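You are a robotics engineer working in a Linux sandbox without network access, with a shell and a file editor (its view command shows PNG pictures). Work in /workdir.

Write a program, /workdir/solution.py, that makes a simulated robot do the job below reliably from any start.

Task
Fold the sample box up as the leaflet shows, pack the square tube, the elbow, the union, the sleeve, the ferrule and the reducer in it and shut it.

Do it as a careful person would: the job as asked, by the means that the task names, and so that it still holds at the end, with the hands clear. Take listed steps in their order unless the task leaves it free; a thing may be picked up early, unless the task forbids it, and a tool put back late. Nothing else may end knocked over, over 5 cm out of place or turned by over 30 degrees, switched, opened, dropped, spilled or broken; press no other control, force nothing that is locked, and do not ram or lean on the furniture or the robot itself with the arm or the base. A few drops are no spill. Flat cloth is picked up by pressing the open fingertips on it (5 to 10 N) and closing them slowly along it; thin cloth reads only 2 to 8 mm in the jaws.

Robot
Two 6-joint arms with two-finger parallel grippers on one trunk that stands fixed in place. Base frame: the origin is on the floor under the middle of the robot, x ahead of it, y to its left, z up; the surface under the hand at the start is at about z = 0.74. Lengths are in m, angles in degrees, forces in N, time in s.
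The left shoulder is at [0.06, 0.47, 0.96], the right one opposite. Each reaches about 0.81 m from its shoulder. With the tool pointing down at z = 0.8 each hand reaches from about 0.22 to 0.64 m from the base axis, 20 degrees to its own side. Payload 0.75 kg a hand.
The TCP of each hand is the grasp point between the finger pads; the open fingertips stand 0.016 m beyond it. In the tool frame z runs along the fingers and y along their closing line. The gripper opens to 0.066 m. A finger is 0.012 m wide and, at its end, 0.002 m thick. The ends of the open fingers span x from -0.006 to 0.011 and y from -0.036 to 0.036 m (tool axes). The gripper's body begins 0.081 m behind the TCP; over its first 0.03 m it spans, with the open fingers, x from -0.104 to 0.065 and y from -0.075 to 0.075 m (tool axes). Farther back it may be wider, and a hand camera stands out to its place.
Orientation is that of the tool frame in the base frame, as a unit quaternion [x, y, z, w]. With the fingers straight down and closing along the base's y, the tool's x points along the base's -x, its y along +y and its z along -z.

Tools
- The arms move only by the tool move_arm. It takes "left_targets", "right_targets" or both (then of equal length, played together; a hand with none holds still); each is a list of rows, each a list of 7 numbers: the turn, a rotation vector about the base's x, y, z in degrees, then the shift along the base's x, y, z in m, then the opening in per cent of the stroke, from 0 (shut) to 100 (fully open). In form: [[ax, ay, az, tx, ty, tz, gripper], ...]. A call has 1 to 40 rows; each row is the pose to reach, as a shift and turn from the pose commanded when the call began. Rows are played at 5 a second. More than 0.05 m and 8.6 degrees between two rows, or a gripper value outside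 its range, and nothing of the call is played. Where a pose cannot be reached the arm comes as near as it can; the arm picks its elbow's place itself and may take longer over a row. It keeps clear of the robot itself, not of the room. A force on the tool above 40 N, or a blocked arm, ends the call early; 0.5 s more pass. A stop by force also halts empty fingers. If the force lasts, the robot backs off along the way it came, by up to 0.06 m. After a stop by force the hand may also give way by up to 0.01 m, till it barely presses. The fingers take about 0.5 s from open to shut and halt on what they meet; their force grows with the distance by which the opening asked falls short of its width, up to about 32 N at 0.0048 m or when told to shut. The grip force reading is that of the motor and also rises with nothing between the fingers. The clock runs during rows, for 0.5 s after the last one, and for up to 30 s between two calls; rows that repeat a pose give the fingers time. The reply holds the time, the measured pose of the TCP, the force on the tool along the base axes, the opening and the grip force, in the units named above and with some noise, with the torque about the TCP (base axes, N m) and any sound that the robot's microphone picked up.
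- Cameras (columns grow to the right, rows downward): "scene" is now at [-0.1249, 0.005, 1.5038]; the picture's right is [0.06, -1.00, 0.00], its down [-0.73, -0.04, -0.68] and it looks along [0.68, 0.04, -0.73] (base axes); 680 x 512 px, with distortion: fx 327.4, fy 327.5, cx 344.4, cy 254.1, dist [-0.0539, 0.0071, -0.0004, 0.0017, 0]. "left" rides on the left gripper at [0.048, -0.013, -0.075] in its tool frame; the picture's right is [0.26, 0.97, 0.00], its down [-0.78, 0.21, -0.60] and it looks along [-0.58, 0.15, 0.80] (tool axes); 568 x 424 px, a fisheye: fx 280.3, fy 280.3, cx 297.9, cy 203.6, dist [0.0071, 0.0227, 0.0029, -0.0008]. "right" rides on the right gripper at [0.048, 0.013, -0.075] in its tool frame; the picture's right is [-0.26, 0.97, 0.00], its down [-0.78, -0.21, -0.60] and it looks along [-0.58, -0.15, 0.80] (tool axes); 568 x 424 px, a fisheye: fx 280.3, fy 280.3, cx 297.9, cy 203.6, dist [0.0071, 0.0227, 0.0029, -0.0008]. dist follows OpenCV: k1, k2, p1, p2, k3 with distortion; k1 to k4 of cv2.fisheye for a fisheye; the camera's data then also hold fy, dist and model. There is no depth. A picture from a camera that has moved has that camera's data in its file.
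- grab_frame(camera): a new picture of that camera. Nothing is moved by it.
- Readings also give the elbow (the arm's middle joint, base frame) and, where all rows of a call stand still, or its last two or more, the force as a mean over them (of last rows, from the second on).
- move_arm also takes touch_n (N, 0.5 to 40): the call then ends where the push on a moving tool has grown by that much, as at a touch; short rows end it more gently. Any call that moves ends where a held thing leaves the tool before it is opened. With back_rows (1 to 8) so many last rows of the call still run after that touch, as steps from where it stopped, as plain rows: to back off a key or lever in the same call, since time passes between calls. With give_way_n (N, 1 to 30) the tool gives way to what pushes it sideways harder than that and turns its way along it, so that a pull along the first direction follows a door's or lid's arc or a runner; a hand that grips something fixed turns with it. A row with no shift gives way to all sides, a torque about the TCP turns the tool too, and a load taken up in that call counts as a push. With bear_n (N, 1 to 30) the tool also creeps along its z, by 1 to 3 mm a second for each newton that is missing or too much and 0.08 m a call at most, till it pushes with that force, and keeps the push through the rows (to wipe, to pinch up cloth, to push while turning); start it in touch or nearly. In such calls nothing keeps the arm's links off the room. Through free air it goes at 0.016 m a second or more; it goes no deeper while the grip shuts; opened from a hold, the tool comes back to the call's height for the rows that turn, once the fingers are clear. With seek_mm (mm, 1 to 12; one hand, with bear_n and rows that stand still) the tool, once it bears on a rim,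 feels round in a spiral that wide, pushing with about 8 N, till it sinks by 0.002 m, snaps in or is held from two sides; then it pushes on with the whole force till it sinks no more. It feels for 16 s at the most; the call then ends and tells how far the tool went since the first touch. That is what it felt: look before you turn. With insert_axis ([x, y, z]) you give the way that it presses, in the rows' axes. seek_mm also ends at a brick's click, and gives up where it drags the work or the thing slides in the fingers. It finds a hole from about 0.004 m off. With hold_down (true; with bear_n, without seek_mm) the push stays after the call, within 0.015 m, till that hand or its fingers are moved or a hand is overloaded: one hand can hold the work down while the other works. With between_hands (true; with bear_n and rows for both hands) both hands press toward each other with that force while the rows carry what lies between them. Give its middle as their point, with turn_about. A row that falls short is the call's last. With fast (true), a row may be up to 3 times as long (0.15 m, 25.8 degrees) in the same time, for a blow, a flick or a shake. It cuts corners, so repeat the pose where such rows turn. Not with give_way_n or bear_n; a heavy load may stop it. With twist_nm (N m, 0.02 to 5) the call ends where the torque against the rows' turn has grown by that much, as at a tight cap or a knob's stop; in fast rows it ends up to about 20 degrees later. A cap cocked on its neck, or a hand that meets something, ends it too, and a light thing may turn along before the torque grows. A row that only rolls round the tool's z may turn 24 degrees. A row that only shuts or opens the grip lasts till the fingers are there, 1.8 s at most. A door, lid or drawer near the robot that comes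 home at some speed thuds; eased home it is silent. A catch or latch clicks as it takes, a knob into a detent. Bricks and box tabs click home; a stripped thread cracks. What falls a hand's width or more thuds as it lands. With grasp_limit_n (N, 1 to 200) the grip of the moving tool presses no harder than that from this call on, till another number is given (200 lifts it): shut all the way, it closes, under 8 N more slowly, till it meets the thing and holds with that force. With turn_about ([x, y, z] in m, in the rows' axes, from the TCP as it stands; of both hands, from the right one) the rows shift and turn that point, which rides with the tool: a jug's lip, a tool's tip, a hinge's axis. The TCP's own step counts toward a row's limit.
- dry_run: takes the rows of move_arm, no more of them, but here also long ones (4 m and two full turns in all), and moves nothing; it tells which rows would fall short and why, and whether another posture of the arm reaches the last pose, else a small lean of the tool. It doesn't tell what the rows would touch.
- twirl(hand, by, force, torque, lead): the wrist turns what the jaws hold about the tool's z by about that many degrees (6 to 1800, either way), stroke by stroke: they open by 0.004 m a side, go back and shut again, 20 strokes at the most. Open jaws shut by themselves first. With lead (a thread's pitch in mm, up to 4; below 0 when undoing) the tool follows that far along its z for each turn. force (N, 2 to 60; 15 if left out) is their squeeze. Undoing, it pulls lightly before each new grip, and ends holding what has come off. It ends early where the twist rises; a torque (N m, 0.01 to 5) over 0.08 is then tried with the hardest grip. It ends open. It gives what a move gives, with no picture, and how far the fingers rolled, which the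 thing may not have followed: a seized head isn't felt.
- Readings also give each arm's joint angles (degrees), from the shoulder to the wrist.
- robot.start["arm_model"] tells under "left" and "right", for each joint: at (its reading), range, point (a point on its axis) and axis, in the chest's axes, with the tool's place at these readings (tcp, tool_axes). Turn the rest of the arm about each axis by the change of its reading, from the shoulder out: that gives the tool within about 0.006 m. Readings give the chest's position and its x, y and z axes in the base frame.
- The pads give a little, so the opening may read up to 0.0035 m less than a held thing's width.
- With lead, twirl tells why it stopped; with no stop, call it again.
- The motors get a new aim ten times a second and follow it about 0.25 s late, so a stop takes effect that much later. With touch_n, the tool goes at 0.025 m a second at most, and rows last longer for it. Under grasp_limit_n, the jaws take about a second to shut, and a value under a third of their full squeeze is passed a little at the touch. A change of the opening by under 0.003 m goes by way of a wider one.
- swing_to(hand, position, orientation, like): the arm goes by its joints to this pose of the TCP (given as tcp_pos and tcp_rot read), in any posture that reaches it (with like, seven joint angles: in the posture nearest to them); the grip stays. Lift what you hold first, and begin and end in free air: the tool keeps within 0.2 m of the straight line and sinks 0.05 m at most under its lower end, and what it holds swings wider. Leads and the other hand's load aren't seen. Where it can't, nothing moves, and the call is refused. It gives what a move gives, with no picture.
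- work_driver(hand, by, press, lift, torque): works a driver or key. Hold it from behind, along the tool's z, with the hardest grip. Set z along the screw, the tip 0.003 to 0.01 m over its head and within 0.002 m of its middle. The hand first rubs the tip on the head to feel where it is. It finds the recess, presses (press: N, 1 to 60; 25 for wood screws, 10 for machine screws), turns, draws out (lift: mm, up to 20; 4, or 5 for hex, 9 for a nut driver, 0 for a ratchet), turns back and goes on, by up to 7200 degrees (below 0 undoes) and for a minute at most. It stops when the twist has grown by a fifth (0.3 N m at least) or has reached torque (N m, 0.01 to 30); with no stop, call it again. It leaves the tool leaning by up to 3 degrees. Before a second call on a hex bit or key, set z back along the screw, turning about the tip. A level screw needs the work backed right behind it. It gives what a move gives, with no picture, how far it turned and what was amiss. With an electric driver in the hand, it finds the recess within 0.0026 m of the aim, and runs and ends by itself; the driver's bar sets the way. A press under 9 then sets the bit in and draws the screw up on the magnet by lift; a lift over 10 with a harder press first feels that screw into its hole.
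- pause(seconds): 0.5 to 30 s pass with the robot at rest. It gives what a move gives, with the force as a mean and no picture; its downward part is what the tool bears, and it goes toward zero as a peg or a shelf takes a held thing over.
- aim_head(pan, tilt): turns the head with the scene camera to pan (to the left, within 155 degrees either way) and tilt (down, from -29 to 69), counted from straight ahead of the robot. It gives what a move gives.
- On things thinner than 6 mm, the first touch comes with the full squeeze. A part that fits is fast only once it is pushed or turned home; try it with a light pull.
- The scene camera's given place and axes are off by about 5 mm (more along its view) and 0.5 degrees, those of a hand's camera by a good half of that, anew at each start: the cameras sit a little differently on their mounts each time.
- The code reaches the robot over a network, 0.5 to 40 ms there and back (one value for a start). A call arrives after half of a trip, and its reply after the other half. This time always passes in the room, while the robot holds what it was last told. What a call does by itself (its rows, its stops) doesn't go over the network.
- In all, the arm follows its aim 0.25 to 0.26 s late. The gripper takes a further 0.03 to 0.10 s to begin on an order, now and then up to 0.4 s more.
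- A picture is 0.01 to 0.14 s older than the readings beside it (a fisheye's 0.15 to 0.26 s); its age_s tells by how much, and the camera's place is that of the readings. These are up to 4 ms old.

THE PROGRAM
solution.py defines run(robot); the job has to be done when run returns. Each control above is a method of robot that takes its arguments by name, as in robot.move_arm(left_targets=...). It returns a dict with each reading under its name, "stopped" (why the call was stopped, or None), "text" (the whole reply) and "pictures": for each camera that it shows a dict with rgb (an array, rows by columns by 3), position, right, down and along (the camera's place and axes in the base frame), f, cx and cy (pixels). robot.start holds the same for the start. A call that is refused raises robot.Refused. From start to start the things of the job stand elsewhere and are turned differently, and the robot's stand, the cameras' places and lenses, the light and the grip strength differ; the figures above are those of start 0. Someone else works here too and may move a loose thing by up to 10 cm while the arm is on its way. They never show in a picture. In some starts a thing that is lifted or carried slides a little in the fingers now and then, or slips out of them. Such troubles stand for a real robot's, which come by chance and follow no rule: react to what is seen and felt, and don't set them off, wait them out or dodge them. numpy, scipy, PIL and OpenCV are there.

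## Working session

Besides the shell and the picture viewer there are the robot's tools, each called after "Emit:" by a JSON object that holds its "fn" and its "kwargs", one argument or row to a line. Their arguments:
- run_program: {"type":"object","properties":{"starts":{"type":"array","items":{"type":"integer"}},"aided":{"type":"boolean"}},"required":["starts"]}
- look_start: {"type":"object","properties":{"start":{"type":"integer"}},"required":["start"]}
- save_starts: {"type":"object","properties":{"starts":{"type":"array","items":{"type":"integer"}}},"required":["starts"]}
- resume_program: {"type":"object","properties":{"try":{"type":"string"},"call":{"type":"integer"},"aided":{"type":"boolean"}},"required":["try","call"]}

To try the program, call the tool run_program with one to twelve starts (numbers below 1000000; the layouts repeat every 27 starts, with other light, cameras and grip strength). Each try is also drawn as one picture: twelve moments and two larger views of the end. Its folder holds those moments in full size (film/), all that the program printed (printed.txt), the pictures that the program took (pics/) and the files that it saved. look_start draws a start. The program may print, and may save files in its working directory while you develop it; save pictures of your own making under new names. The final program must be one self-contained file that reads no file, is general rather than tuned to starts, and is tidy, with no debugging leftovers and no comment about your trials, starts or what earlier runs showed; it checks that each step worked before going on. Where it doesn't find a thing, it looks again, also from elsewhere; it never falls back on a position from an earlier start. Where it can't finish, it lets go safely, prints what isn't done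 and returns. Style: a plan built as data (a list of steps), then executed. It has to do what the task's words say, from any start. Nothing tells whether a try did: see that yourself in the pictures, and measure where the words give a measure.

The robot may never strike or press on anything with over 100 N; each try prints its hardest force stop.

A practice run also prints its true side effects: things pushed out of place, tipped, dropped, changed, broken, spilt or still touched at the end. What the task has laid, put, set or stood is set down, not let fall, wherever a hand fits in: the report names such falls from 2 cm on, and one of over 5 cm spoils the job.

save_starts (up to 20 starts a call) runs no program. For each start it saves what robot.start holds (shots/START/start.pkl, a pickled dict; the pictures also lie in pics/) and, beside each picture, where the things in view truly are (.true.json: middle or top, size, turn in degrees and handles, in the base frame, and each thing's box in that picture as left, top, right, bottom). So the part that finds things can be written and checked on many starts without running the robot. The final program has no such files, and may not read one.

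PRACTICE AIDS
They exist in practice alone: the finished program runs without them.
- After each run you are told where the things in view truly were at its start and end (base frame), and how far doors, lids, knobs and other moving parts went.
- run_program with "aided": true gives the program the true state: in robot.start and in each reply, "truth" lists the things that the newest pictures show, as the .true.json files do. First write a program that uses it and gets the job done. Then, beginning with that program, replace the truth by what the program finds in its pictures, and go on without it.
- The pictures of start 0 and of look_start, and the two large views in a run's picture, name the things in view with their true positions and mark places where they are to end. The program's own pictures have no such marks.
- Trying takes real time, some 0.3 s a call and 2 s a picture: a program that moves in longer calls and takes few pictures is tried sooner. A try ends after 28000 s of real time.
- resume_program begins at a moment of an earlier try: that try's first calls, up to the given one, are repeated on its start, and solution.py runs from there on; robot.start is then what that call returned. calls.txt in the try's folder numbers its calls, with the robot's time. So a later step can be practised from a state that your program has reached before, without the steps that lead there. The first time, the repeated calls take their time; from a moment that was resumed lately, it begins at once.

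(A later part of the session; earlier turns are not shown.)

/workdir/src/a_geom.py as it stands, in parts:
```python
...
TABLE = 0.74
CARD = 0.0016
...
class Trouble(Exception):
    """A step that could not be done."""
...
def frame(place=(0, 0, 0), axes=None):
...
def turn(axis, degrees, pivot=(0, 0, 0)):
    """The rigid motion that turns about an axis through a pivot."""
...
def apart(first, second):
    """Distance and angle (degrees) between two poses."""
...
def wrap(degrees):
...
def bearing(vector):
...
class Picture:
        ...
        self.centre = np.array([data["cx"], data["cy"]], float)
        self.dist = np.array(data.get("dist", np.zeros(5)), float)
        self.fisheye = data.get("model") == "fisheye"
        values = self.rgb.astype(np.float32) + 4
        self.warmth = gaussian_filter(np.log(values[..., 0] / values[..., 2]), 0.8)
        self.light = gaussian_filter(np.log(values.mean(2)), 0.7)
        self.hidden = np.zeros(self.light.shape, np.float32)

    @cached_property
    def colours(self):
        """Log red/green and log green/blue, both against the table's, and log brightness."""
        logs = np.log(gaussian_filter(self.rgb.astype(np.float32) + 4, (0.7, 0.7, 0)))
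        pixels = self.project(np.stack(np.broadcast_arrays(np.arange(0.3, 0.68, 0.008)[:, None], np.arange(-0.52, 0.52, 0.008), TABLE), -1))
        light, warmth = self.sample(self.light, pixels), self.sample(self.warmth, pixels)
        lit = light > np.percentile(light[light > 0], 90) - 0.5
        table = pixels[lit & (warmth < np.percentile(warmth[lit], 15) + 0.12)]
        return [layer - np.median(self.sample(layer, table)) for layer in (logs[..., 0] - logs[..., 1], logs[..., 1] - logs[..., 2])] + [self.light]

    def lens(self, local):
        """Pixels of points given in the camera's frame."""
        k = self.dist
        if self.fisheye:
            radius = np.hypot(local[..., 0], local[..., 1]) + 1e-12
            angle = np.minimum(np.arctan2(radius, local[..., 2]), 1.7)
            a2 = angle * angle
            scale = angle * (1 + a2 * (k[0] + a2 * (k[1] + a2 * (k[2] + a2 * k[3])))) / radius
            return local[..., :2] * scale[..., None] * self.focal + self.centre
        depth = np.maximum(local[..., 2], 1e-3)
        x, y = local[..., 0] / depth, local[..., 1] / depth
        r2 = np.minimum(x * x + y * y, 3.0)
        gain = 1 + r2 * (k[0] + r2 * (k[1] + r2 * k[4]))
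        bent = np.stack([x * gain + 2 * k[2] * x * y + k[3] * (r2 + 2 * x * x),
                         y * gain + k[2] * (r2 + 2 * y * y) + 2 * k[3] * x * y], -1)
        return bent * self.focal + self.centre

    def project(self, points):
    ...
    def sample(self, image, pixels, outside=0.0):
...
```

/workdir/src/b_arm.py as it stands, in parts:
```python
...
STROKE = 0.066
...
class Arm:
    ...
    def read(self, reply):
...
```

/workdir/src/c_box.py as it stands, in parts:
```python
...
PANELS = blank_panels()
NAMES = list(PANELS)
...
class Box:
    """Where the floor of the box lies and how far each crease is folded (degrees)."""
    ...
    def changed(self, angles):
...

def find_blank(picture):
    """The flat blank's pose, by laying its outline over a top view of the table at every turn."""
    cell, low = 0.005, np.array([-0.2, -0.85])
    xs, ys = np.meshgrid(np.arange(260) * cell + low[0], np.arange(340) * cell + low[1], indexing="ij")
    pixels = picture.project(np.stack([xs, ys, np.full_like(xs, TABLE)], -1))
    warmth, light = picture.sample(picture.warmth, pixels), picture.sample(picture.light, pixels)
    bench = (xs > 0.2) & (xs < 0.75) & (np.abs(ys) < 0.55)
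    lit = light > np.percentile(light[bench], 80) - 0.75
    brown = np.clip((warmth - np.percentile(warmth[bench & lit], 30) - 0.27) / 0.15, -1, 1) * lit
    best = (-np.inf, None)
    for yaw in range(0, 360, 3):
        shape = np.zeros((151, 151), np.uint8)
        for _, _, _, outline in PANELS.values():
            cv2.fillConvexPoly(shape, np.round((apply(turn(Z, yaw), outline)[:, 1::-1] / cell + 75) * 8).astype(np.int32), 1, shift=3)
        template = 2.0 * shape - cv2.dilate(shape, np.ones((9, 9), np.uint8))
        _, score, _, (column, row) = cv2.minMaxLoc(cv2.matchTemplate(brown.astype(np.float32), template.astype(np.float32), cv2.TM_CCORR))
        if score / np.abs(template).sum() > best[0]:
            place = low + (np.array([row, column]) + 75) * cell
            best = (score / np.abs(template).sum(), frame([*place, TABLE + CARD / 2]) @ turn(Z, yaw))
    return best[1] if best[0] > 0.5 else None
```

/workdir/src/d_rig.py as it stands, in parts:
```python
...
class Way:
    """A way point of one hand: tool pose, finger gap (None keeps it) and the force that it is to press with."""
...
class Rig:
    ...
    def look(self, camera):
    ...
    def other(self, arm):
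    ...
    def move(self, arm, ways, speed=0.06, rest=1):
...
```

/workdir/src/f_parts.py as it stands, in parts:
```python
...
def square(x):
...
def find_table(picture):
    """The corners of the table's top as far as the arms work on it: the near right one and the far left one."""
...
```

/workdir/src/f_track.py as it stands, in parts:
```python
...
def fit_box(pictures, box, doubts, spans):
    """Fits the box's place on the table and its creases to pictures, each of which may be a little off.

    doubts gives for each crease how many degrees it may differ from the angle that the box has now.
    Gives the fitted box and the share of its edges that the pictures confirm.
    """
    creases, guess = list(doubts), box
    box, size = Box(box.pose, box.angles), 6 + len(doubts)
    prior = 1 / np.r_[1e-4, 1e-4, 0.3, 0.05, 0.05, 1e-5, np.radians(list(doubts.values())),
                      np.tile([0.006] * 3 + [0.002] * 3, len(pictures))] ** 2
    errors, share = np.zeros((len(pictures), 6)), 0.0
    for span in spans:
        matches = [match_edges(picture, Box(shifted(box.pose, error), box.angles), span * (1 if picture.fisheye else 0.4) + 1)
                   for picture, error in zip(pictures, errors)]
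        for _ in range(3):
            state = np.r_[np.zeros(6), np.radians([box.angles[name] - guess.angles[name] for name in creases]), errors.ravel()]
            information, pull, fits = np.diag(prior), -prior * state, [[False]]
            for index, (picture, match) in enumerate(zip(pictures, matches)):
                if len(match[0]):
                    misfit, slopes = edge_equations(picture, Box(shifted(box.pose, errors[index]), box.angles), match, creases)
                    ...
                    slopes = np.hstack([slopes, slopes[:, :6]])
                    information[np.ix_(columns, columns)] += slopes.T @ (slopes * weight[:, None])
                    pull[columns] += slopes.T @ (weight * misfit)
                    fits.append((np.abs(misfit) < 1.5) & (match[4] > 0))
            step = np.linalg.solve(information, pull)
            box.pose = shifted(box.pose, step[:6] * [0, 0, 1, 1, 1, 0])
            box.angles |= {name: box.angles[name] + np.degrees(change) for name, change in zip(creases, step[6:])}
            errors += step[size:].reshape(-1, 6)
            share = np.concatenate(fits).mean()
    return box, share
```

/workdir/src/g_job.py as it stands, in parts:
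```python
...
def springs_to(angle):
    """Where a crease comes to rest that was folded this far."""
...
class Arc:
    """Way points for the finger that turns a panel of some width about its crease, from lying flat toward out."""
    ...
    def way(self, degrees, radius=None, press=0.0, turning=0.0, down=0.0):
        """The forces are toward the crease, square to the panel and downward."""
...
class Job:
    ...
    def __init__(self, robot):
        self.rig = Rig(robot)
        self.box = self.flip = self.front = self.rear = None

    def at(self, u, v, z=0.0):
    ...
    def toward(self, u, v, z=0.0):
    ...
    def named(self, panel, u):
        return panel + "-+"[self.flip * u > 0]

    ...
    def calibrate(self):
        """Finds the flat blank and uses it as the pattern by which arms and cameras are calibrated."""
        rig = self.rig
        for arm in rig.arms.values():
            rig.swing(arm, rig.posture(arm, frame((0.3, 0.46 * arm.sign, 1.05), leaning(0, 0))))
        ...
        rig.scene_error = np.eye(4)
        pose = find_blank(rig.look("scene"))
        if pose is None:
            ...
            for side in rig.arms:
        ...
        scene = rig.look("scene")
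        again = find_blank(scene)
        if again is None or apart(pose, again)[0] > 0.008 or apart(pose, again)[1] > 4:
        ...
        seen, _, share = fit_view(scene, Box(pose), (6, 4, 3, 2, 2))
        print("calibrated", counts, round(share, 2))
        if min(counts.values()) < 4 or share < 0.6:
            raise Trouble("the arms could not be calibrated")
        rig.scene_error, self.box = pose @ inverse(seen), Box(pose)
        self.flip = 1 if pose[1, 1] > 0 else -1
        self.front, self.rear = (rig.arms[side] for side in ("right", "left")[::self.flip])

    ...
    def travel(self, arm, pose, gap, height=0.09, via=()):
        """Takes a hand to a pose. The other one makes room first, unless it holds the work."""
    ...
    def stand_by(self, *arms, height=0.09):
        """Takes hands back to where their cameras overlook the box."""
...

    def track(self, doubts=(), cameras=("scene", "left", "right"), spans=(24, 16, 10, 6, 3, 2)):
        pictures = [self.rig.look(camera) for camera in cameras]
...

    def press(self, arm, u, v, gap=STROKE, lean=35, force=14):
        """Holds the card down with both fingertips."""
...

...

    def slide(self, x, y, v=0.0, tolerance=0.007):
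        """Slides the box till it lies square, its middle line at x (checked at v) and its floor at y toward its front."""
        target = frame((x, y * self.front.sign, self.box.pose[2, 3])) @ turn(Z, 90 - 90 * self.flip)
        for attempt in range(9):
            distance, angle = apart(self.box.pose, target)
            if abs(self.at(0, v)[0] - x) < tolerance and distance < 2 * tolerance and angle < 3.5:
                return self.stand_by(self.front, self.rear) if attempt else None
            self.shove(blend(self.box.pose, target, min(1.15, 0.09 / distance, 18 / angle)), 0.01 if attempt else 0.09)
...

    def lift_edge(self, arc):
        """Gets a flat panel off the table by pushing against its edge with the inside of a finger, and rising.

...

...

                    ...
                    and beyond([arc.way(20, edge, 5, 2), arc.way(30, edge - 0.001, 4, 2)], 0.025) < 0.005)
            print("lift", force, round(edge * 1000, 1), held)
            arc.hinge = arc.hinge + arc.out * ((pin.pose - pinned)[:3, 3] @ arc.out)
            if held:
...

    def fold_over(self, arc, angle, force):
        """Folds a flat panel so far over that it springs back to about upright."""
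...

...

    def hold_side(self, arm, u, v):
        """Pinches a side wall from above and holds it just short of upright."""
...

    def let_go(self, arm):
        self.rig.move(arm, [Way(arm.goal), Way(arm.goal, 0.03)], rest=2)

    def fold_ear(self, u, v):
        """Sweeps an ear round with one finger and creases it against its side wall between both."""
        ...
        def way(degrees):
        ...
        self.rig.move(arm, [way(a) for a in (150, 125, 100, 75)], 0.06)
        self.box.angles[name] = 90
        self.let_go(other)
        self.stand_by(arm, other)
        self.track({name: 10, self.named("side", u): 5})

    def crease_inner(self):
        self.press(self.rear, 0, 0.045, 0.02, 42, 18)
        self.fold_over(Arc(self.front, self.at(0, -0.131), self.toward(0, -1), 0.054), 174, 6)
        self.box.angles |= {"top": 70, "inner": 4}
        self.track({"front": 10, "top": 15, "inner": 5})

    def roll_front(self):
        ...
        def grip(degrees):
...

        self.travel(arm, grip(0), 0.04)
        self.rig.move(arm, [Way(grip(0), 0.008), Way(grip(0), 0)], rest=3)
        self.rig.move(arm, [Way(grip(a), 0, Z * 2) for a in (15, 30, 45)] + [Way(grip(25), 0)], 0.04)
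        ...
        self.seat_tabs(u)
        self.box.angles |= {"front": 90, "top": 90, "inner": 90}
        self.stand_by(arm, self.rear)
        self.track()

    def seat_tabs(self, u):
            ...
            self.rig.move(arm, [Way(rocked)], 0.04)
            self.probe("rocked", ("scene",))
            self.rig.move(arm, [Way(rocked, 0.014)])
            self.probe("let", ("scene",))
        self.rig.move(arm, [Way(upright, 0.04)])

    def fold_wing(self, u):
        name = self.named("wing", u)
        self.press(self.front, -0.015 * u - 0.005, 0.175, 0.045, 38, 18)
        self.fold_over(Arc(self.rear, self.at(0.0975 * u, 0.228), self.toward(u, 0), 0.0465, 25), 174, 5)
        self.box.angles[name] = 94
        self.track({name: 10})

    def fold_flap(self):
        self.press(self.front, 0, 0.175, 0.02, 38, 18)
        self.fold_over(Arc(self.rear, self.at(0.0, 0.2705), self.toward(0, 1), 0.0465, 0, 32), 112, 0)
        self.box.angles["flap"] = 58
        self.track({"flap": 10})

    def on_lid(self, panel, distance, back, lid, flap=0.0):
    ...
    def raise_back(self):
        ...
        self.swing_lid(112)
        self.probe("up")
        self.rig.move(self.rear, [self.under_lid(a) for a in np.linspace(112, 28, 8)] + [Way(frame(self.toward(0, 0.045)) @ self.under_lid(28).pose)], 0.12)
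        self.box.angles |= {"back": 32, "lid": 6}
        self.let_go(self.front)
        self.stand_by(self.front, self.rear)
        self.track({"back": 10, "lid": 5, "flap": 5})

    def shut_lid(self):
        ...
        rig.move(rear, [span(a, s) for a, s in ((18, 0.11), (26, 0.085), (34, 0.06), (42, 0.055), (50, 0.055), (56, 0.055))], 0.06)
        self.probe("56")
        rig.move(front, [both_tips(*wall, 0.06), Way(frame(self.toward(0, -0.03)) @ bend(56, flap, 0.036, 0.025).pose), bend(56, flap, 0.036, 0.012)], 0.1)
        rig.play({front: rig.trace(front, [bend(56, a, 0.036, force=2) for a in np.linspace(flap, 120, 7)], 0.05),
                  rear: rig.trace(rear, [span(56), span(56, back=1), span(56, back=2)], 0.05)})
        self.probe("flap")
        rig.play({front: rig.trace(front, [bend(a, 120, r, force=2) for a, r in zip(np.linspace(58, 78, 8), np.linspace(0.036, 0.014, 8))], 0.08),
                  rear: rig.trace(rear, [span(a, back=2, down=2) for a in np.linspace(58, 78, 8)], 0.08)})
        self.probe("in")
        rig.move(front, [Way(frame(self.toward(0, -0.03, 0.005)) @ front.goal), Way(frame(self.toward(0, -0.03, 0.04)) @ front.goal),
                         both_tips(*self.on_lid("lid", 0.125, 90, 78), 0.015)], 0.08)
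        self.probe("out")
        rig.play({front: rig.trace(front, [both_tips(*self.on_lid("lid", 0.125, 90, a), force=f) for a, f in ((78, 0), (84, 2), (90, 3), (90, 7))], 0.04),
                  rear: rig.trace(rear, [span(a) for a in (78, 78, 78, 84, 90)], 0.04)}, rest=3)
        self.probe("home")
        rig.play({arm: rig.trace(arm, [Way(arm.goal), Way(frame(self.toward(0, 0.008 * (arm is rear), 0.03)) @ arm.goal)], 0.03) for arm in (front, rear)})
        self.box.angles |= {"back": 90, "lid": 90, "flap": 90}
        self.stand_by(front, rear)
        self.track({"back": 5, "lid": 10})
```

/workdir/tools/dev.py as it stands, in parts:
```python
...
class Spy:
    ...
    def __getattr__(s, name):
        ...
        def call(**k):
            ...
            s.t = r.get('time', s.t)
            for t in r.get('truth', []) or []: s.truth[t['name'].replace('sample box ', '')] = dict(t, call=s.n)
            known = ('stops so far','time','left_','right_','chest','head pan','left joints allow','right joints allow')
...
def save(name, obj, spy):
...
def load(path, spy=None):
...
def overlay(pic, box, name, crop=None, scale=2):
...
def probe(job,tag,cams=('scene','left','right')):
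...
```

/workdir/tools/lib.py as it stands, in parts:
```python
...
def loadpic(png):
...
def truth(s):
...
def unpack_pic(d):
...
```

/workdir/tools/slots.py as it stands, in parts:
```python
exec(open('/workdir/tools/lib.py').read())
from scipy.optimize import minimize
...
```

```bash
cd /workdir && python3 - <<'E'
s=open('src/a_geom.py').read()
s=s.replace('''    def lens(self, local):''','''    @cached_property
    def brown(self):
        """Up to 1 where the picture shows card, down to -1 where it shows something else, 0 where the robot hides it."""
        return np.clip((self.colours[0] + self.colours[1] - 0.23) / 0.12, -1, 1) * (1 - self.hidden)

    def lens(self, local):''')
open('src/a_geom.py','w').write(s)
s=open('src/c_box.py').read()
a=s.index('def find_blank')
s=s[:a]+'''def find_box(picture, box, yaws):
    """The box's pose, by laying its outline over a top view of the table at each of these turns. None if it isn't there."""
    cell, low, eye = 0.005, np.array([-0.2, -0.85]), picture.pose[:3, 3]
    xs, ys = np.meshgrid(np.arange(260) * cell + low[0], np.arange(340) * cell + low[1], indexing="ij")
    brown = picture.sample(picture.brown, picture.project(np.stack([xs, ys, np.full_like(xs, TABLE)], -1)))
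    best = (0.4, None)
    for yaw in yaws:
        pose, shape = box.pose @ turn(Z, yaw), np.zeros((181, 181), np.uint8)
        for corners in Box(pose, box.angles).corners().values():
            spots = eye + (corners - eye) * (TABLE - eye[2]) / (corners - eye)[:, 2:] - pose[:3, 3]
            cv2.fillConvexPoly(shape, np.round((spots[:, 1::-1] / cell + 90) * 8).astype(np.int32), 1, shift=3)
        template = 2.0 * shape - cv2.dilate(shape, np.ones((9, 9), np.uint8))
        template /= np.abs(template).sum()
        _, score, _, (column, row) = cv2.minMaxLoc(cv2.matchTemplate(brown.astype(np.float32), template.astype(np.float32), cv2.TM_CCORR))
        if score > best[0]:
            best = (score, frame([*low + (np.array([row, column]) + 90) * cell, pose[2, 3]], pose[:3, :3]))
    return best[1]
'''
open('src/c_box.py','w').write(s)
s=open('src/f_track.py').read()
s+='''

def cover(pictures, box):
    """How many square centimetres of card the box's outline covers in the pictures, less what else it covers."""
    shares, total = np.linspace(0, 0.75, 4)[:, None], 0.0
    rims = [(corners[:, None] + shares * (np.roll(corners, -1, 0) - corners)[:, None]).reshape(-1, 3) for corners in box.corners().values()]
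    for picture in pictures:
        brown = picture.brown[::2, ::2]
        mask = np.zeros(brown.shape, np.uint8)
        for rim in np.split(picture.project(np.vstack(rims)), np.cumsum([len(rim) for rim in rims[:-1]])):
            cv2.fillPoly(mask, [np.round(rim * 8).astype(np.int32)], 1, shift=4)
        total += brown[mask > 0].sum() * (200 * apart(picture.pose, box.pose)[0] / picture.focal[0]) ** 2
    return total


def scan_creases(pictures, box, expected):
    """Tries some creases at all angles, from the expected ones and from the last known. Gives the box that fits best."""
    def score(angles):
        return cover(pictures, box.changed(angles)) - sum(min(abs(angles[name] - angle) / 4, 8) for name, angle in expected.items())

    results = []
    for angles in (expected, {name: box.angles[name] for name in expected}):
        for name in [*expected] * min(len(expected), 2):
            angles = max((angles | {name: angle} for angle in (expected[name], *range(-30 * ("ear" in name), 141, 10))), key=score)
        results.append(angles)
    return box.changed(max(results, key=score))
'''
open('src/f_track.py','w').write(s)
s=open('src/g_job.py').read()
s=s.replace('find_blank(rig.look("scene"))','find_box(rig.look("scene"), Box(frame((0.4, 0, TABLE + CARD / 2))), range(0, 360, 3))').replace('find_blank(scene)','find_box(scene, Box(pose), range(-9, 10, 3))')
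open('src/g_job.py','w').write(s)
E
cat > /tmp/v2.py <<'E'
exec(open('/workdir/tools/lib.py').read())
import time
np.set_printoptions(precision=1); rng=np.random.default_rng(0)
E=[]
for s in range(27):
    p=loadpic(f'shots/{s}/pics/000_scene.png'); dark = p.light < np.percentile(p.light, 90) - 0.95
    dark &= p.warmth < np.median(p.warmth[dark]) + 0.3; p.hidden=dark.astype(np.float32)
    P=find_box(p,Box(frame((0.4, 0, TABLE + CARD / 2))), range(0, 360, 3)); t=truth(s)['sample box']
    E.append((round(np.hypot(*(P[:2,3]-t['centre'][:2]))*1000),round(wrap(bearing(P[:3,0])-t['yaw']))))
print(E); seen=set(); E=[]
GROUPS=[{'side+':85,'front ear+':-30,'back ear+':-30},{'side-':85,'front ear-':-30,'back ear-':-30},{'front ear+':90},{'front ear-':90},{'back ear+':90},{'back ear-':90},{'front':0,'top':70,'inner':4},{'front':90,'top':90,'inner':90},{'wing+':94},{'wing-':94},{'flap':58},{'back':32,'lid':6,'flap':55},{'back':90,'lid':90,'flap':90}]
for f in sorted(glob.glob('runs/*/view*.pkl')):
    V=pickle.load(open(f,'rb'))
    if not isinstance(V,dict): continue
    key=(V['n'],tuple(round(a/8) for a in V['fit'][1].values()))
    if key in seen: continue
    seen.add(key); pics=[unpack_pic(d) for d in V['pics']]; B=Box(V['fit'][0],V['fit'][1]|V['truth']); t0=time.time(); out=[]
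    G=Box(frame(np.r_[rng.uniform(-.08,.08,2),0])@B.pose@turn(Z,rng.uniform(-25,25)),B.angles); P=find_box(pics[0],G,range(-45,46,3))
    E.append(None if P is None else (round(apart(P,B.pose)[0]*1000),round(apart(P,B.pose)[1])))
    N=Box(frame(np.r_[rng.normal(0,.002,2),0])@B.pose,B.angles)
    for g in GROUPS:
        if B.angles['back']>20 and 'back' not in g or ('ear' in list(g)[0] and (B.angles['front']>15)) or (B.angles['front']>80 and 'side' in list(g)[0]): continue
        if 'front' in g and g['front']==0 and B.angles['front']>80: continue
        before=N.changed({n:0 for n in g}|({'top':70} if g.get('front')==90 else {})|({'back':32,'flap':55} if g.get('back')==90 else {}))
        r=scan_creases(pics,before,g)
        bad={n:(g[n],round(r.angles[n]),round(B.angles[n])) for n in g if abs(r.angles[n]-B.angles[n])>17}
        if bad: out.append(bad)
    if out: print(f[5:8],V['n'],out)
print(E,time.time()-t0)
E
python3 /tmp/v2.py
```

```text
[(8, 0), (12, 1), (9, 1), (11, -2), (9, 0), (7, -1), (6, 0), (9, 0), (12, -1), (9, -1), (6, -1), (6, 2), (11, 0), (1, 1), (12, 1), (11, 0), (3, 1), (11, -1), (17, 2), (11, 0), (6, 0), (4, -1), (2, 1), (2, 1), (9, -1), (11, 1), (21, -2)]
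028 99 [{'front ear+': (90, 90, -30)}, {'front ear-': (90, 90, -16)}]
028 112 [{'front ear-': (-30, 0, 88)}, {'front ear-': (90, 0, 88)}, {'back ear+': (90, 90, -32)}, {'back ear-': (90, 90, -15)}, {'wing-': (94, 94, 1)}, {'flap': (58, 58, 0)}, {'flap': (55, 55, 0)}]
028 122 [{'front ear-': (-30, 0, 89)}, {'front ear-': (90, 0, 89)}, {'back ear+': (90, 90, -32)}, {'back ear-': (90, 90, -15)}, {'wing-': (94, 94, 1)}, {'flap': (58, 50, 1)}, {'flap': (55, 50, 1)}]
028 135 [{'front ear-': (-30, -30, -2), 'back ear-': (-30, 0, 84)}, {'front ear+': (90, 90, 1)}, {'front ear-': (90, 90, -2)}, {'back ear-': (90, 0, 84)}, {'wing-': (94, 90, 0)}]
028 145 [{'back ear+': (-30, 0, 80)}, {'back ear-': (-30, 0, 84)}, {'front ear+': (90, 90, -5)}, {'front ear-': (90, 90, -2)}, {'back ear+': (90, 0, 80)}, {'back ear-': (90, 10, 84)}, {'wing-': (94, 90, 1)}]
028 164 [{'side-': (85, 0, 80), 'back ear-': (-30, 20, 2)}, {'front ear+': (90, 90, -4)}, {'back ear+': (90, 90, -1)}, {'back ear-': (90, 90, 2)}, {'top': (90, 90, 64), 'inner': (90, 90, 8)}, {'wing-': (94, 94, 1)}]
028 196 [{'side-': (85, 0, 80), 'back ear-': (-30, 20, 2)}, {'front ear+': (90, 90, -4)}, {'back ear+': (90, 90, -1)}, {'back ear-': (90, 90, 2)}, {'top': (90, 90, 69), 'inner': (90, 90, 8)}, {'wing-': (94, 94, 1)}]
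029 113 [{'wing-': (94, 90, 0)}]
029 126 [{'front ear+': (-30, 120, 91)}, {'wing-': (94, 90, 1)}]
029 139 [{'front ear+': (-30, 120, 91)}, {'wing-': (94, 94, 1)}]
029 152 [{'back ear+': (-30, 20, 91)}, {'wing-': (94, 94, 0)}]
030 172 [{'front ear+': (-30, 50, 90), 'back ear+': (-30, -10, 91)}, {'wing-': (94, 94, 1)}, {'flap': (58, 50, 1)}, {'flap': (55, 50, 1)}]
030 212 [{'front ear+': (-30, 40, 89), 'back ear+': (-30, 0, 90)}, {'back ear-': (-30, -10, 90)}, {'front': (0, 80, 19), 'top': (70, 80, 63)}, {'front': (90, 90, 19), 'top': (90, 90, 63), 'inner': (90, 90, 2)}, {'wing+': (94, 20, -1)}, {'wing-': (94, 94, 1)}]
031 170 [{'front ear+': (-30, 20, 91), 'back ear+': (-30, 0, 92)}, {'front ear-': (-30, 140, 92), 'back ear-': (-30, -20, 91)}, {'top': (90, 0, 67), 'inner': (90, 90, 3)}, {'wing-': (94, 94, 1)}, {'flap': (58, 58, 1)}, {'flap': (55, 55, 1)}, {'flap': (90, 60, 1)}]
032 169 [{'front ear+': (-30, 20, 91), 'back ear+': (-30, 0, 92)}, {'front ear-': (-30, 140, 92), 'back ear-': (-30, 60, 91)}, {'front': (0, 20, 2)}, {'top': (90, 90, 73)}, {'wing-': (94, 94, 1)}]
033 210 [{'front': (90, 60, 101), 'top': (90, 100, 42), 'inner': (90, 90, 0)}, {'wing-': (94, 94, -1)}]
034 172 [{'front ear+': (-30, 20, 91), 'back ear+': (-30, -10, 92)}, {'top': (90, 0, 73), 'inner': (90, 90, 2)}, {'wing-': (94, 94, 1)}, {'flap': (58, 58, 1)}, {'flap': (55, 55, 1)}]
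034 214 [{'inner': (90, 90, 72)}, {'wing-': (94, 94, 1)}, {'flap': (55, 40, 0)}]
035 214 [{'back ear+': (-30, 0, 92)}, {'top': (70, 100, 68), 'inner': (4, 4, 42)}, {'top': (90, 100, 68), 'inner': (90, 90, 42)}, {'wing-': (94, 94, 1)}, {'flap': (55, 50, 0)}]
036 211 [{'wing-': (94, 94, 1)}, {'flap': (58, 58, 1)}, {'flap': (55, 55, 1)}]
037 241 [{'inner': (90, 90, 50)}]
038 203 [{'wing-': (94, 94, 1)}, {'flap': (58, 50, 0)}, {'flap': (55, 55, 0)}]
039 211 [{'wing-': (94, 90, 1)}]
039 217 [{'wing-': (94, 94, 0)}]
040 219 [{'wing-': (94, 94, 0)}]
040 225 [{'wing-': (94, 94, 0)}]
041 219 [{'wing-': (94, 94, 0)}]
044 255 [{'top': (90, 90, 71)}]
048 240 [{'wing-': (94, 90, 0)}]
051 402 [{'wing-': (94, 140, 91)}, {'flap': (58, 140, 1)}, {'back': (32, 0, 18)}, {'back': (90, 0, 18)}]
052 434 [{'back': (32, 0, 36), 'flap': (55, 140, 26)}, {'back': (90, 10, 36), 'flap': (90, 140, 26)}]
053 451 [{'back': (32, 10, 38), 'flap': (55, 140, 36)}, {'back': (90, 10, 38), 'flap': (90, 140, 36)}]
054 453 [{'back': (90, 0, 32), 'lid': (90, 50, 6), 'flap': (90, 30, 55)}]
056 537 [{'flap': (90, 90, 55)}]
056 585 [{'back': (32, 70, 47), 'lid': (6, 6, 38)}, {'back': (90, 20, 47), 'lid': (90, 70, 38), 'flap': (90, 10, 56)}]
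[(1, 1), (1, 1), (3, 0), (4, 1), (4, 0), (1, 0), (1, 0), (3, 2), (2, 1), (2, 0), (2, 1), (2, 0), (50, 1), (3, 1), (3, 0), (0, 1), (2, 1), (3, 1), (2, 0), (3, 1), (1, 0), (6, 0), (6, 1), (7, 1), (3, 0), (3, 1), (4, 1), (4, 1), (5, 2), (1, 1), (2, 1), (2, 1), (5, 2), (2, 1), (0, 1), (1, 0), (5, 1), (4, 1), (2, 0), (6, 1), (3, 1), (2, 0), (3, 0), (8, 1), (3, 0), (3, 0), (5, 1), (3, 0), (3, 1), (17, 10), (7, 2), (3, 1), (4, 1), (4, 1), (5, 1), (37, 15), (3, 0), (4, 1), (3, 1), (5, 2), (51, 15), (8, 1), (7, 1), (3, 0), (2, 1), (2, 0), (12, 2), (7, 0), (5, 0), (4, 1), (5, 0), (3, 2)] 2.0601248741149902
```

```bash
cd /workdir && python3 - <<'E'
s=open('src/f_track.py').read()
a=s.index('def scan_creases')
s=s[:a]+'''def fit_creases(pictures, box, expected, spans):
    """Fits a box some of whose creases should have gone to new angles, but may have stayed or stopped on the way.

    Gives the box that the pictures bear out best and the share of its edges that they confirm.
    """
    old = {name: box.angles[name] for name in expected}
    guesses = [expected, old, {name: (old[name] + angle) / 2 for name, angle in expected.items()}]
    for angles in guesses[:2]:
        for name in [*expected] * min(len(expected), 2):
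            angles = max((angles | {name: angle} for angle in (angles[name], *range(-30 * ("ear" in name), 121, 10))),
                         key=lambda angles: cover(pictures, box.changed(angles)) - abs(angles[name] - expected[name]) / 50)
        guesses.append(angles)
    best = (-np.inf, None, 0.0)
    for index, angles in enumerate(guesses):
        if all(max(abs(angles[name] - earlier[name]) for name in angles) > 12 for earlier in guesses[:index] if angles) and (angles or not index):
            fitted, fits = fit_box(pictures, box.changed(angles), dict.fromkeys(NAMES[1:], 2.0) | dict.fromkeys(angles, 8.0), spans)
            score = cover(pictures, fitted) + 0.25 * (fits.sum() - 1.5 * (~fits).sum()) + 3 * (index == 0)
            if DEBUG: print('      ',{n:(round(angles[n]),round(fitted.angles[n])) for n in angles},round(cover(pictures, fitted)),fits.sum(),(~fits).sum(),round(score))
            best = max(best, (score, fitted, fits.mean()), key=lambda entry: entry[0])
    return best[1:]
DEBUG=False
'''
s=s.replace("Gives the fitted box and the share of its edges that the pictures confirm.","Gives the fitted box and, for each of its edge points in view, whether the pictures confirm it.")
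s=s.replace("    errors, share = np.zeros((len(pictures), 6)), 0.0\n","    errors = np.zeros((len(pictures), 6))\n").replace("            share = np.concatenate(fits).mean()\n    return box, share","    return box, np.concatenate(fits)")
open('src/f_track.py','w').write(s)
E
cat > /tmp/v3.py <<'E'
exec(open('/workdir/tools/lib.py').read())
import time
np.set_printoptions(precision=1); rng=np.random.default_rng(0); seen=set()
GROUPS=[{'side+':85,'front ear+':-30,'back ear+':-30},{'side-':85,'front ear-':-30,'back ear-':-30},{'front ear+':90},{'front ear-':90},{'back ear+':90},{'back ear-':90},{'front':0,'top':70},{'front':90,'top':90,'inner':90},{'wing+':94},{'wing-':94},{'flap':58},{'back':32,'lid':6},{'back':90,'lid':90,'flap':90}]
tot=0; part=int(sys.argv[1]); only=sys.argv[2:]; DEBUG=bool(only)
for i,f in enumerate(sorted(glob.glob('runs/*/view*.pkl'))):
    V=pickle.load(open(f,'rb'))
    if not isinstance(V,dict) or f[5:8] in ('051','052','053'): continue
    key=(tuple(round(a/20) for a in (V['fit'][1]|V['truth']).values()))
    if key in seen: continue
    seen.add(key)
    if (f"{f[5:8]}/{V['n']}" not in only) if only else len(seen)%2!=part: continue
    pics=[unpack_pic(d) for d in V['pics']]; B=Box(V['fit'][0],V['fit'][1]|V['truth']); t0=time.time(); out=[]
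    N=Box(frame(np.r_[rng.normal(0,.004,2),0])@B.pose,B.angles)
    for g in GROUPS:
        n0=list(g)[0]
        if B.angles['back']>20 and 'back' not in g or ('ear' in n0 and (B.angles['top']>15)) or ('side' in n0 and max(B.angles[n] for n in list(g)[1:])>-10): continue
        if 'front' in g and (g['front']==0 and B.angles['front']>80 or B.angles['front ear+']<50): continue
        if 'wing' in n0 and B.angles['front']<80 or n0 in ('flap','back') and B.angles['wing+']<80 or g.get('back')==90 and B.angles['back']<20: continue
        before=N.changed({n:0 for n in g}|({'top':70} if g.get('front')==90 else {})|({'back':32,'flap':55} if g.get('back')==90 else {})|({n0:-25} if 'ear' in n0 else {}))
        r,sh=fit_creases(pics,before,g,(24,16,10,6,3,2)); tot+=1
        bad={n:(g[n],round(r.angles[n]),round(B.angles[n])) for n in g if abs(r.angles[n]-B.angles[n])>10}
        if bad: out.append(bad)
        if only: print({n:round(B.angles[n]) for n in g})
    if out: print(f[5:8],V['n'],out)
print(tot)
E
(OMP_NUM_THREADS=1 python3 /tmp/v3.py 0 > /tmp/o0 & OMP_NUM_THREADS=1 python3 /tmp/v3.py 1 > /tmp/o1; wait); cat /tmp/o0 /tmp/o1
```

```text
028 112 [{'front ear-': (90, 1, 88)}]
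028 135 [{'back ear-': (90, 0, 84)}]
029 139 [{'top': (90, 28, 0), 'inner': (90, -29, 0)}]
031 170 [{'top': (70, 82, 67)}, {'inner': (90, 20, 3)}]
033 210 [{'front': (90, 48, 101), 'top': (90, 31, 42), 'inner': (90, 14, 0)}]
037 241 [{'top': (90, 63, 74), 'inner': (90, 90, 50)}]
039 211 [{'top': (90, 73, 87)}]
044 255 [{'top': (90, 85, 71)}]
048 240 [{'top': (90, 34, 90), 'inner': (90, 123, 90)}]
048 267 [{'inner': (90, 100, 89)}]
050 266 [{'inner': (90, 102, 90)}]
050 300 [{'inner': (90, 102, 90)}]
050 331 [{'top': (90, 77, 90), 'inner': (90, 111, 92)}]
054 435 [{'top': (90, 74, 92), 'inner': (90, 99, 87)}]
91
028 122 [{'front ear-': (90, 1, 89)}]
028 145 [{'back ear+': (90, -1, 80)}, {'back ear-': (90, 1, 84)}]
029 126 [{'top': (90, 29, 0), 'inner': (90, -29, 0)}]
030 212 [{'front': (0, 80, 19), 'top': (70, 87, 63)}, {'front': (90, 45, 19), 'top': (90, 85, 63), 'inner': (90, 62, 2)}]
032 169 [{'inner': (90, 20, 3)}]
034 214 [{'inner': (90, 93, 72)}]
036 211 [{'top': (90, 91, 73)}]
038 235 [{'top': (90, 75, 88)}]
048 263 [{'top': (90, 73, 89)}]
048 301 [{'inner': (90, 102, 89)}]
050 240 [{'top': (90, 37, 89), 'inner': (90, 118, 90)}]
050 335 [{'inner': (90, 104, 90)}]
054 399 [{'inner': (90, 103, 90)}]
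057 572 [{'flap': (90, 75, 86)}]
101
```

```bash
cd /workdir && python3 /tmp/v3.py 0 028/112 | grep -A0 -B4 "^{'front ear-'"; cat > /tmp/v4.py <<'E'
exec(open('/workdir/tools/lib.py').read()); exec(open('/workdir/tools/dev.py').read())
ims=[]
for f in sys.argv[1:]:
    V=pickle.load(open(f,'rb')); row=[]
    for d in V['pics']:
        overlay(unpack_pic(d),Box(*V['fit']),'/tmp/o.png'); row.append(np.array(Image.open('/tmp/o.png').resize((480,358),Image.LANCZOS)))
    ims.append(np.hstack(row))
Image.fromarray(np.vstack(ims)).save('/tmp/a.png')
E
python3 /tmp/v4.py runs/028_start12/view112.pkl runs/030_start12/view212.pkl
```

```text
       {'front ear-': (90, 88)} 1714 1085 197 1914
       {'front ear-': (-25, 1)} 1744 1195 149 1986
       {'front ear-': (32, 1)} 1744 1196 147 1988
       {'front ear-': (0, 1)} 1744 1194 150 1987
{'front ear-': 88}
```

View /tmp/a.png

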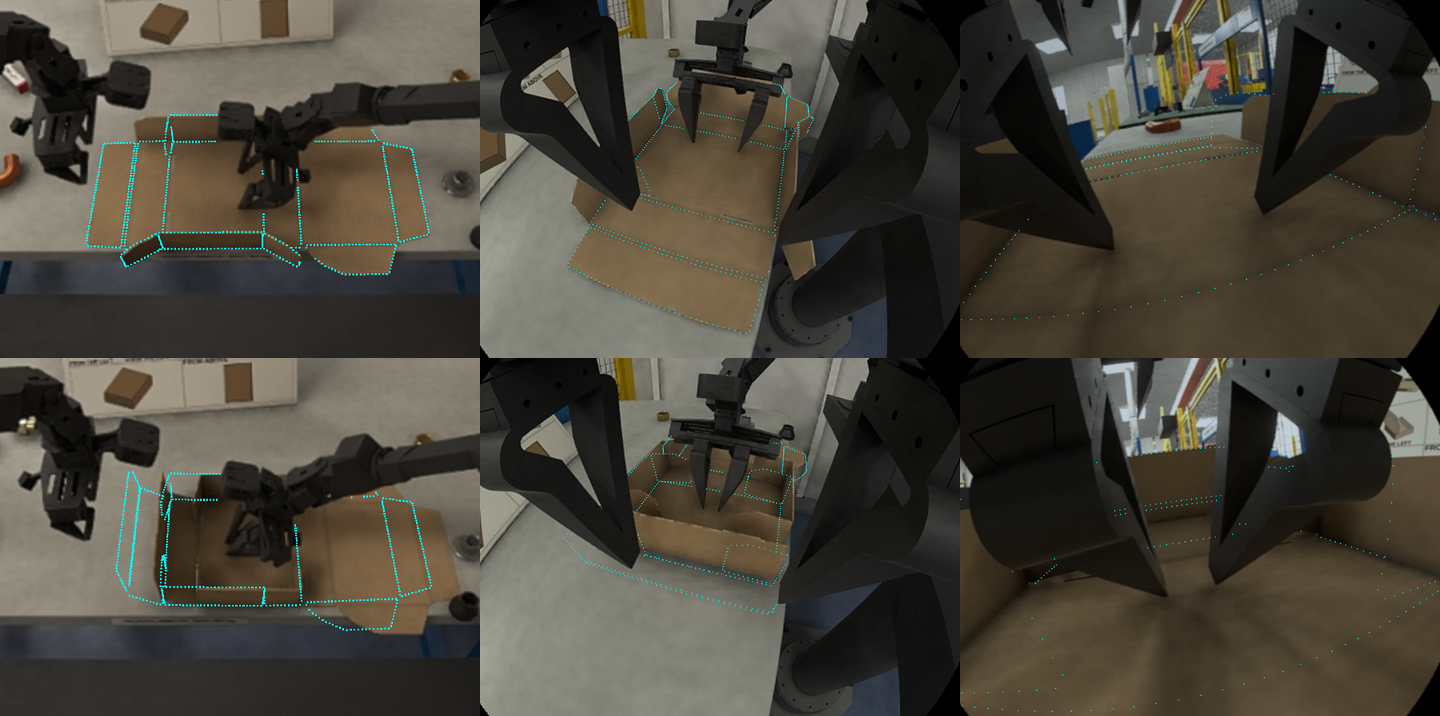

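```bash
cd /workdir && python3 - <<'E'
import re
def sub(path,pairs):
    s=open(path).read()
    for a,b in pairs:
        assert a in s,(path,a)
        s=s.replace(a,b)
    open(path,'w').write(s)
def between(path,a,b,new):
    s=open(path).read(); i=s.index(a); j=s.index(b,i+1) if b else len(s); open(path,'w').write(s[:i]+new+s[j:])
open('tools/ed.py','w').write('''def sub(path,pairs):
    s=open(path).read()
    for a,b in pairs:
        assert a in s,(path,a)
        s=s.replace(a,b)
    open(path,'w').write(s)
def between(path,a,b,new):
    s=open(path).read(); i=s.index(a); j=s.index(b,i+1) if b else len(s); open(path,'w').write(s[:i]+new+s[j:])
''')
between('src/f_track.py','    best = (-np.inf, None, 0.0)',None,'''    fits = []
    for index, angles in enumerate(guesses):
        if all(any(abs(angles[name] - earlier[name]) > 12 for name in angles) for earlier in guesses[:index]):
            fitted, confirmed = fit_box(pictures, box.changed(angles), dict.fromkeys(NAMES[1:], 2.0) | dict.fromkeys(angles, 8.0), spans)
            fits.append((cover(pictures, fitted) + 0.25 * confirmed.sum() - 0.4 * (~confirmed).sum() + 3 * (index == 0), fitted, confirmed.mean()))
    return max(fits, key=lambda fit: fit[0])[1:]
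''')
J='src/g_job.py'
between(J,'    def track(self','    def press(','''    def track(self, folds=(), spans=(24, 16, 10, 6, 3, 2)):
        """Measures the box with all cameras, and looks for it all over the table if it isn't where it was."""
        pictures, folds = [self.rig.look(camera) for camera in ("scene", "left", "right")], dict(folds)
        box, share = fit_creases(pictures, self.box, folds, spans)
        pose = find_box(pictures[0], box, range(-60, 61, 3)) if share < 0.7 else None
        if pose is not None:
            box, share = max((box, share), fit_creases(pictures, Box(pose, self.box.angles), folds, spans), key=lambda fit: fit[1])
        self.seen(pictures, box, share, folds)
        if share < 0.5:
            raise Trouble("the box does not look as it should")
        self.box = box

    def release(self):
        """Ends all pressing and pinching."""
        for arm in self.rig.arms.values():
            if not arm.lost and (arm.push.any() or arm.opening < 0.02):
                self.rig.move(arm, [Way(arm.goal), Way(arm.goal, max(arm.opening, 0.025))], rest=2)

''')
sub(J,[('self.box = self.flip = self.front = self.rear = None','self.box = self.table = self.flip = self.front = self.rear = None'),
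('''        return panel + "-+"[self.flip * u > 0]''','''        return panel if panel in PANELS else panel + "-+"[self.flip * u > 0]'''),
('''        print("calibrated", counts, round(share, 2))\n''',''),
('''        self.flip = 1 if pose''','''        scene.pose = rig.scene_error @ scene.pose
        self.table = find_table(scene)
        self.flip = 1 if pose'''),
('''    def slide(self, x, y, v=0.0, tolerance=0.007):
        """Slides the box till it lies square, its middle line at x (checked at v) and its floor at y toward its front."""
        target = frame((x, y * self.front.sign, self.box.pose[2, 3])) @ turn(Z, 90 - 90 * self.flip)
        for attempt in range(9):
            distance, angle = apart(self.box.pose, target)
            if abs(self.at(0, v)[0] - x) < tolerance and distance < 2 * tolerance and angle < 3.5:
''','''    def square(self, x, y, inset=0.0):
        """The pose of a box that lies square, at x or as far in from the table's edge as inset, and y toward its front."""
        return frame((max(x, self.table[0, 0] + inset), y * self.front.sign, TABLE + CARD / 2)) @ turn(Z, 90 - 90 * self.flip)

    def slide(self, x, y, inset=0.0, v=0.0):
        """Slides the box into place. It has to be truest at v."""
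        target = self.square(x, y, inset)
        for attempt in range(10):
            distance, angle = apart(self.box.pose, target)
            if abs(self.at(0, v)[0] - target[0, 3]) < 0.007 and distance < 0.014 and angle < 3.5:
'''),
('''            print("lift", force, round(edge * 1000, 1), held)\n''','''            self.lifts.append(f"{edge * 1000:.0f}" + "+" * bool(held))\n'''),
])
between(J,'    def fold_over(','    def hold_side(','''    def fold_over(self, arc, now, angle, force):
        """Folds a panel from the angle that it has now so far over that it springs back to the one that it needs."""
        first = np.clip(now - 25, 4, 50)
        if now < 15:
            self.lift_edge(arc)
        else:
            self.travel(arc.arm, arc.way(first, arc.width + 0.01).pose, STROKE)
        ways = [arc.way(first + more, arc.width - less) for more, less in ((0, -0.01), (4, 0.005), (21, 0.01))]
        ways += [arc.way(a, turning=2) for a in np.linspace(first + 41, angle, 10)]
        self.rig.move(arc.arm, ways + [arc.way(angle, down=force)], 0.035, rest=2)
        self.rig.move(arc.arm, [arc.way(a) for a in np.linspace(angle, springs_to(angle) - 20, 6)], 0.06)
        self.stand_by(arc.arm)
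        self.stand_by(self.rig.other(arc.arm))

    def fold_side(self, u):
        self.press(self.rear, -0.025 * u, 0.0, 0.045, 38, 18)
        arc = Arc(self.front, self.at(0.101 * u, -0.052), self.toward(u, 0), 0.0543, 20)
        self.fold_over(arc, self.box.angles[self.named("side", u)], 166, 13)

''')
sub(J,[('''        self.box.angles[name] = 90
        self.let_go(other)
        self.stand_by(arm, other)
        self.track({name: 10, self.named("side", u): 5})
''','''        self.release()
        self.stand_by(arm, other)
'''),
('''    def let_go(self, arm):
        self.rig.move(arm, [Way(arm.goal), Way(arm.goal, 0.03)], rest=2)

''',''),
('''self.toward(0, -1), 0.054), 174, 6)
        self.box.angles |= {"top": 70, "inner": 4}
        self.track({"front": 10, "top": 15, "inner": 5})
''','''self.toward(0, -1), 0.054), self.box.angles["top"], 174, 6)
'''),
('''        self.travel(arm, grip(0), 0.04)
''','''        self.press(self.rear, 0, 0.045, 0.02, 42, 18)
        self.travel(arm, grip(0), 0.04)
'''),
('''        self.box.angles |= {"front": 90, "top": 90, "inner": 90}
        self.stand_by(arm, self.rear)
        self.track()
''','''        self.stand_by(arm, self.rear)
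'''),
('''            self.probe("rocked", ("scene",))\n''',''),('''            self.probe("let", ("scene",))\n''',''),
('''        name = self.named("wing", u)
        self.press(self.front, -0.015 * u - 0.005, 0.175, 0.045, 38, 18)
        self.fold_over(Arc(self.rear, self.at(0.0975 * u, 0.228), self.toward(u, 0), 0.0465, 25), 174, 5)
        self.box.angles[name] = 94
        self.track({name: 10})
''','''        self.press(self.front, -0.015 * u - 0.005, 0.175, 0.045, 38, 18)
        arc = Arc(self.rear, self.at(0.0975 * u, 0.228), self.toward(u, 0), 0.0465, 25)
        self.fold_over(arc, self.box.angles[self.named("wing", u)], 174, 5)
'''),
('''0.0465, 0, 32), 112, 0)
        self.box.angles["flap"] = 58
        self.track({"flap": 10})
''','''0.0465, 0, 32), self.box.angles["flap"], 112, 0)
'''),
('''        self.probe("up")\n''',''),
('''        self.box.angles |= {"back": 32, "lid": 6}
        self.let_go(self.front)
        self.stand_by(self.front, self.rear)
        self.track({"back": 10, "lid": 5, "flap": 5})
''','''        self.box.angles |= {"back": 32, "lid": 6}
        self.release()
        self.stand_by(self.front, self.rear)
'''),
('''        self.probe("56")\n''',''),('''        self.probe("flap")\n''',''),('''        self.probe("in")\n''',''),('''        self.probe("out")\n''',''),('''        self.probe("home")\n''',''),
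('(90, 3), (90, 7))','(90, 3), (90, 5))'),
('''        self.box.angles |= {"back": 90, "lid": 90, "flap": 90}
        self.stand_by(front, rear)
        self.track({"back": 5, "lid": 10})
''','''        self.stand_by(front, rear)
'''),
])
E
grep -n "def stand_by" -A16 src/g_job.py
```

```text
144:    def stand_by(self, *arms, height=0.09):
145-        """Takes hands back to where their cameras overlook the box."""
146-        tracks = {}
147-        for arm in arms:
148-            other = self.rig.other(arm)
149-            v = -0.16 if arm is self.front else 0.2
150-            if other.push.any() and arm is self.rear:
151-                v = max(v, apply(inverse(self.box.pose), other.goal[:3, 3])[1] + 0.17)
152-            place = self.at(-0.05, v, 0.15)
153-            pose = frame(place, leaning(bearing(self.at(0, 0) - place) - 15 * arm.sign, 5))
154-            tracks[arm] = self.route(arm, self.lifted(arm, pose, STROKE, height), STROKE, height)
155-        self.rig.play(tracks, rest=2)
156-
157-    def track(self, folds=(), spans=(24, 16, 10, 6, 3, 2)):
158-        """Measures the box with all cameras, and looks for it all over the table if it isn't where it was."""
159-        pictures, folds = [self.rig.look(camera) for camera in ("scene", "left", "right")], dict(folds)
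160-        box, share = fit_creases(pictures, self.box, folds, spans)
```

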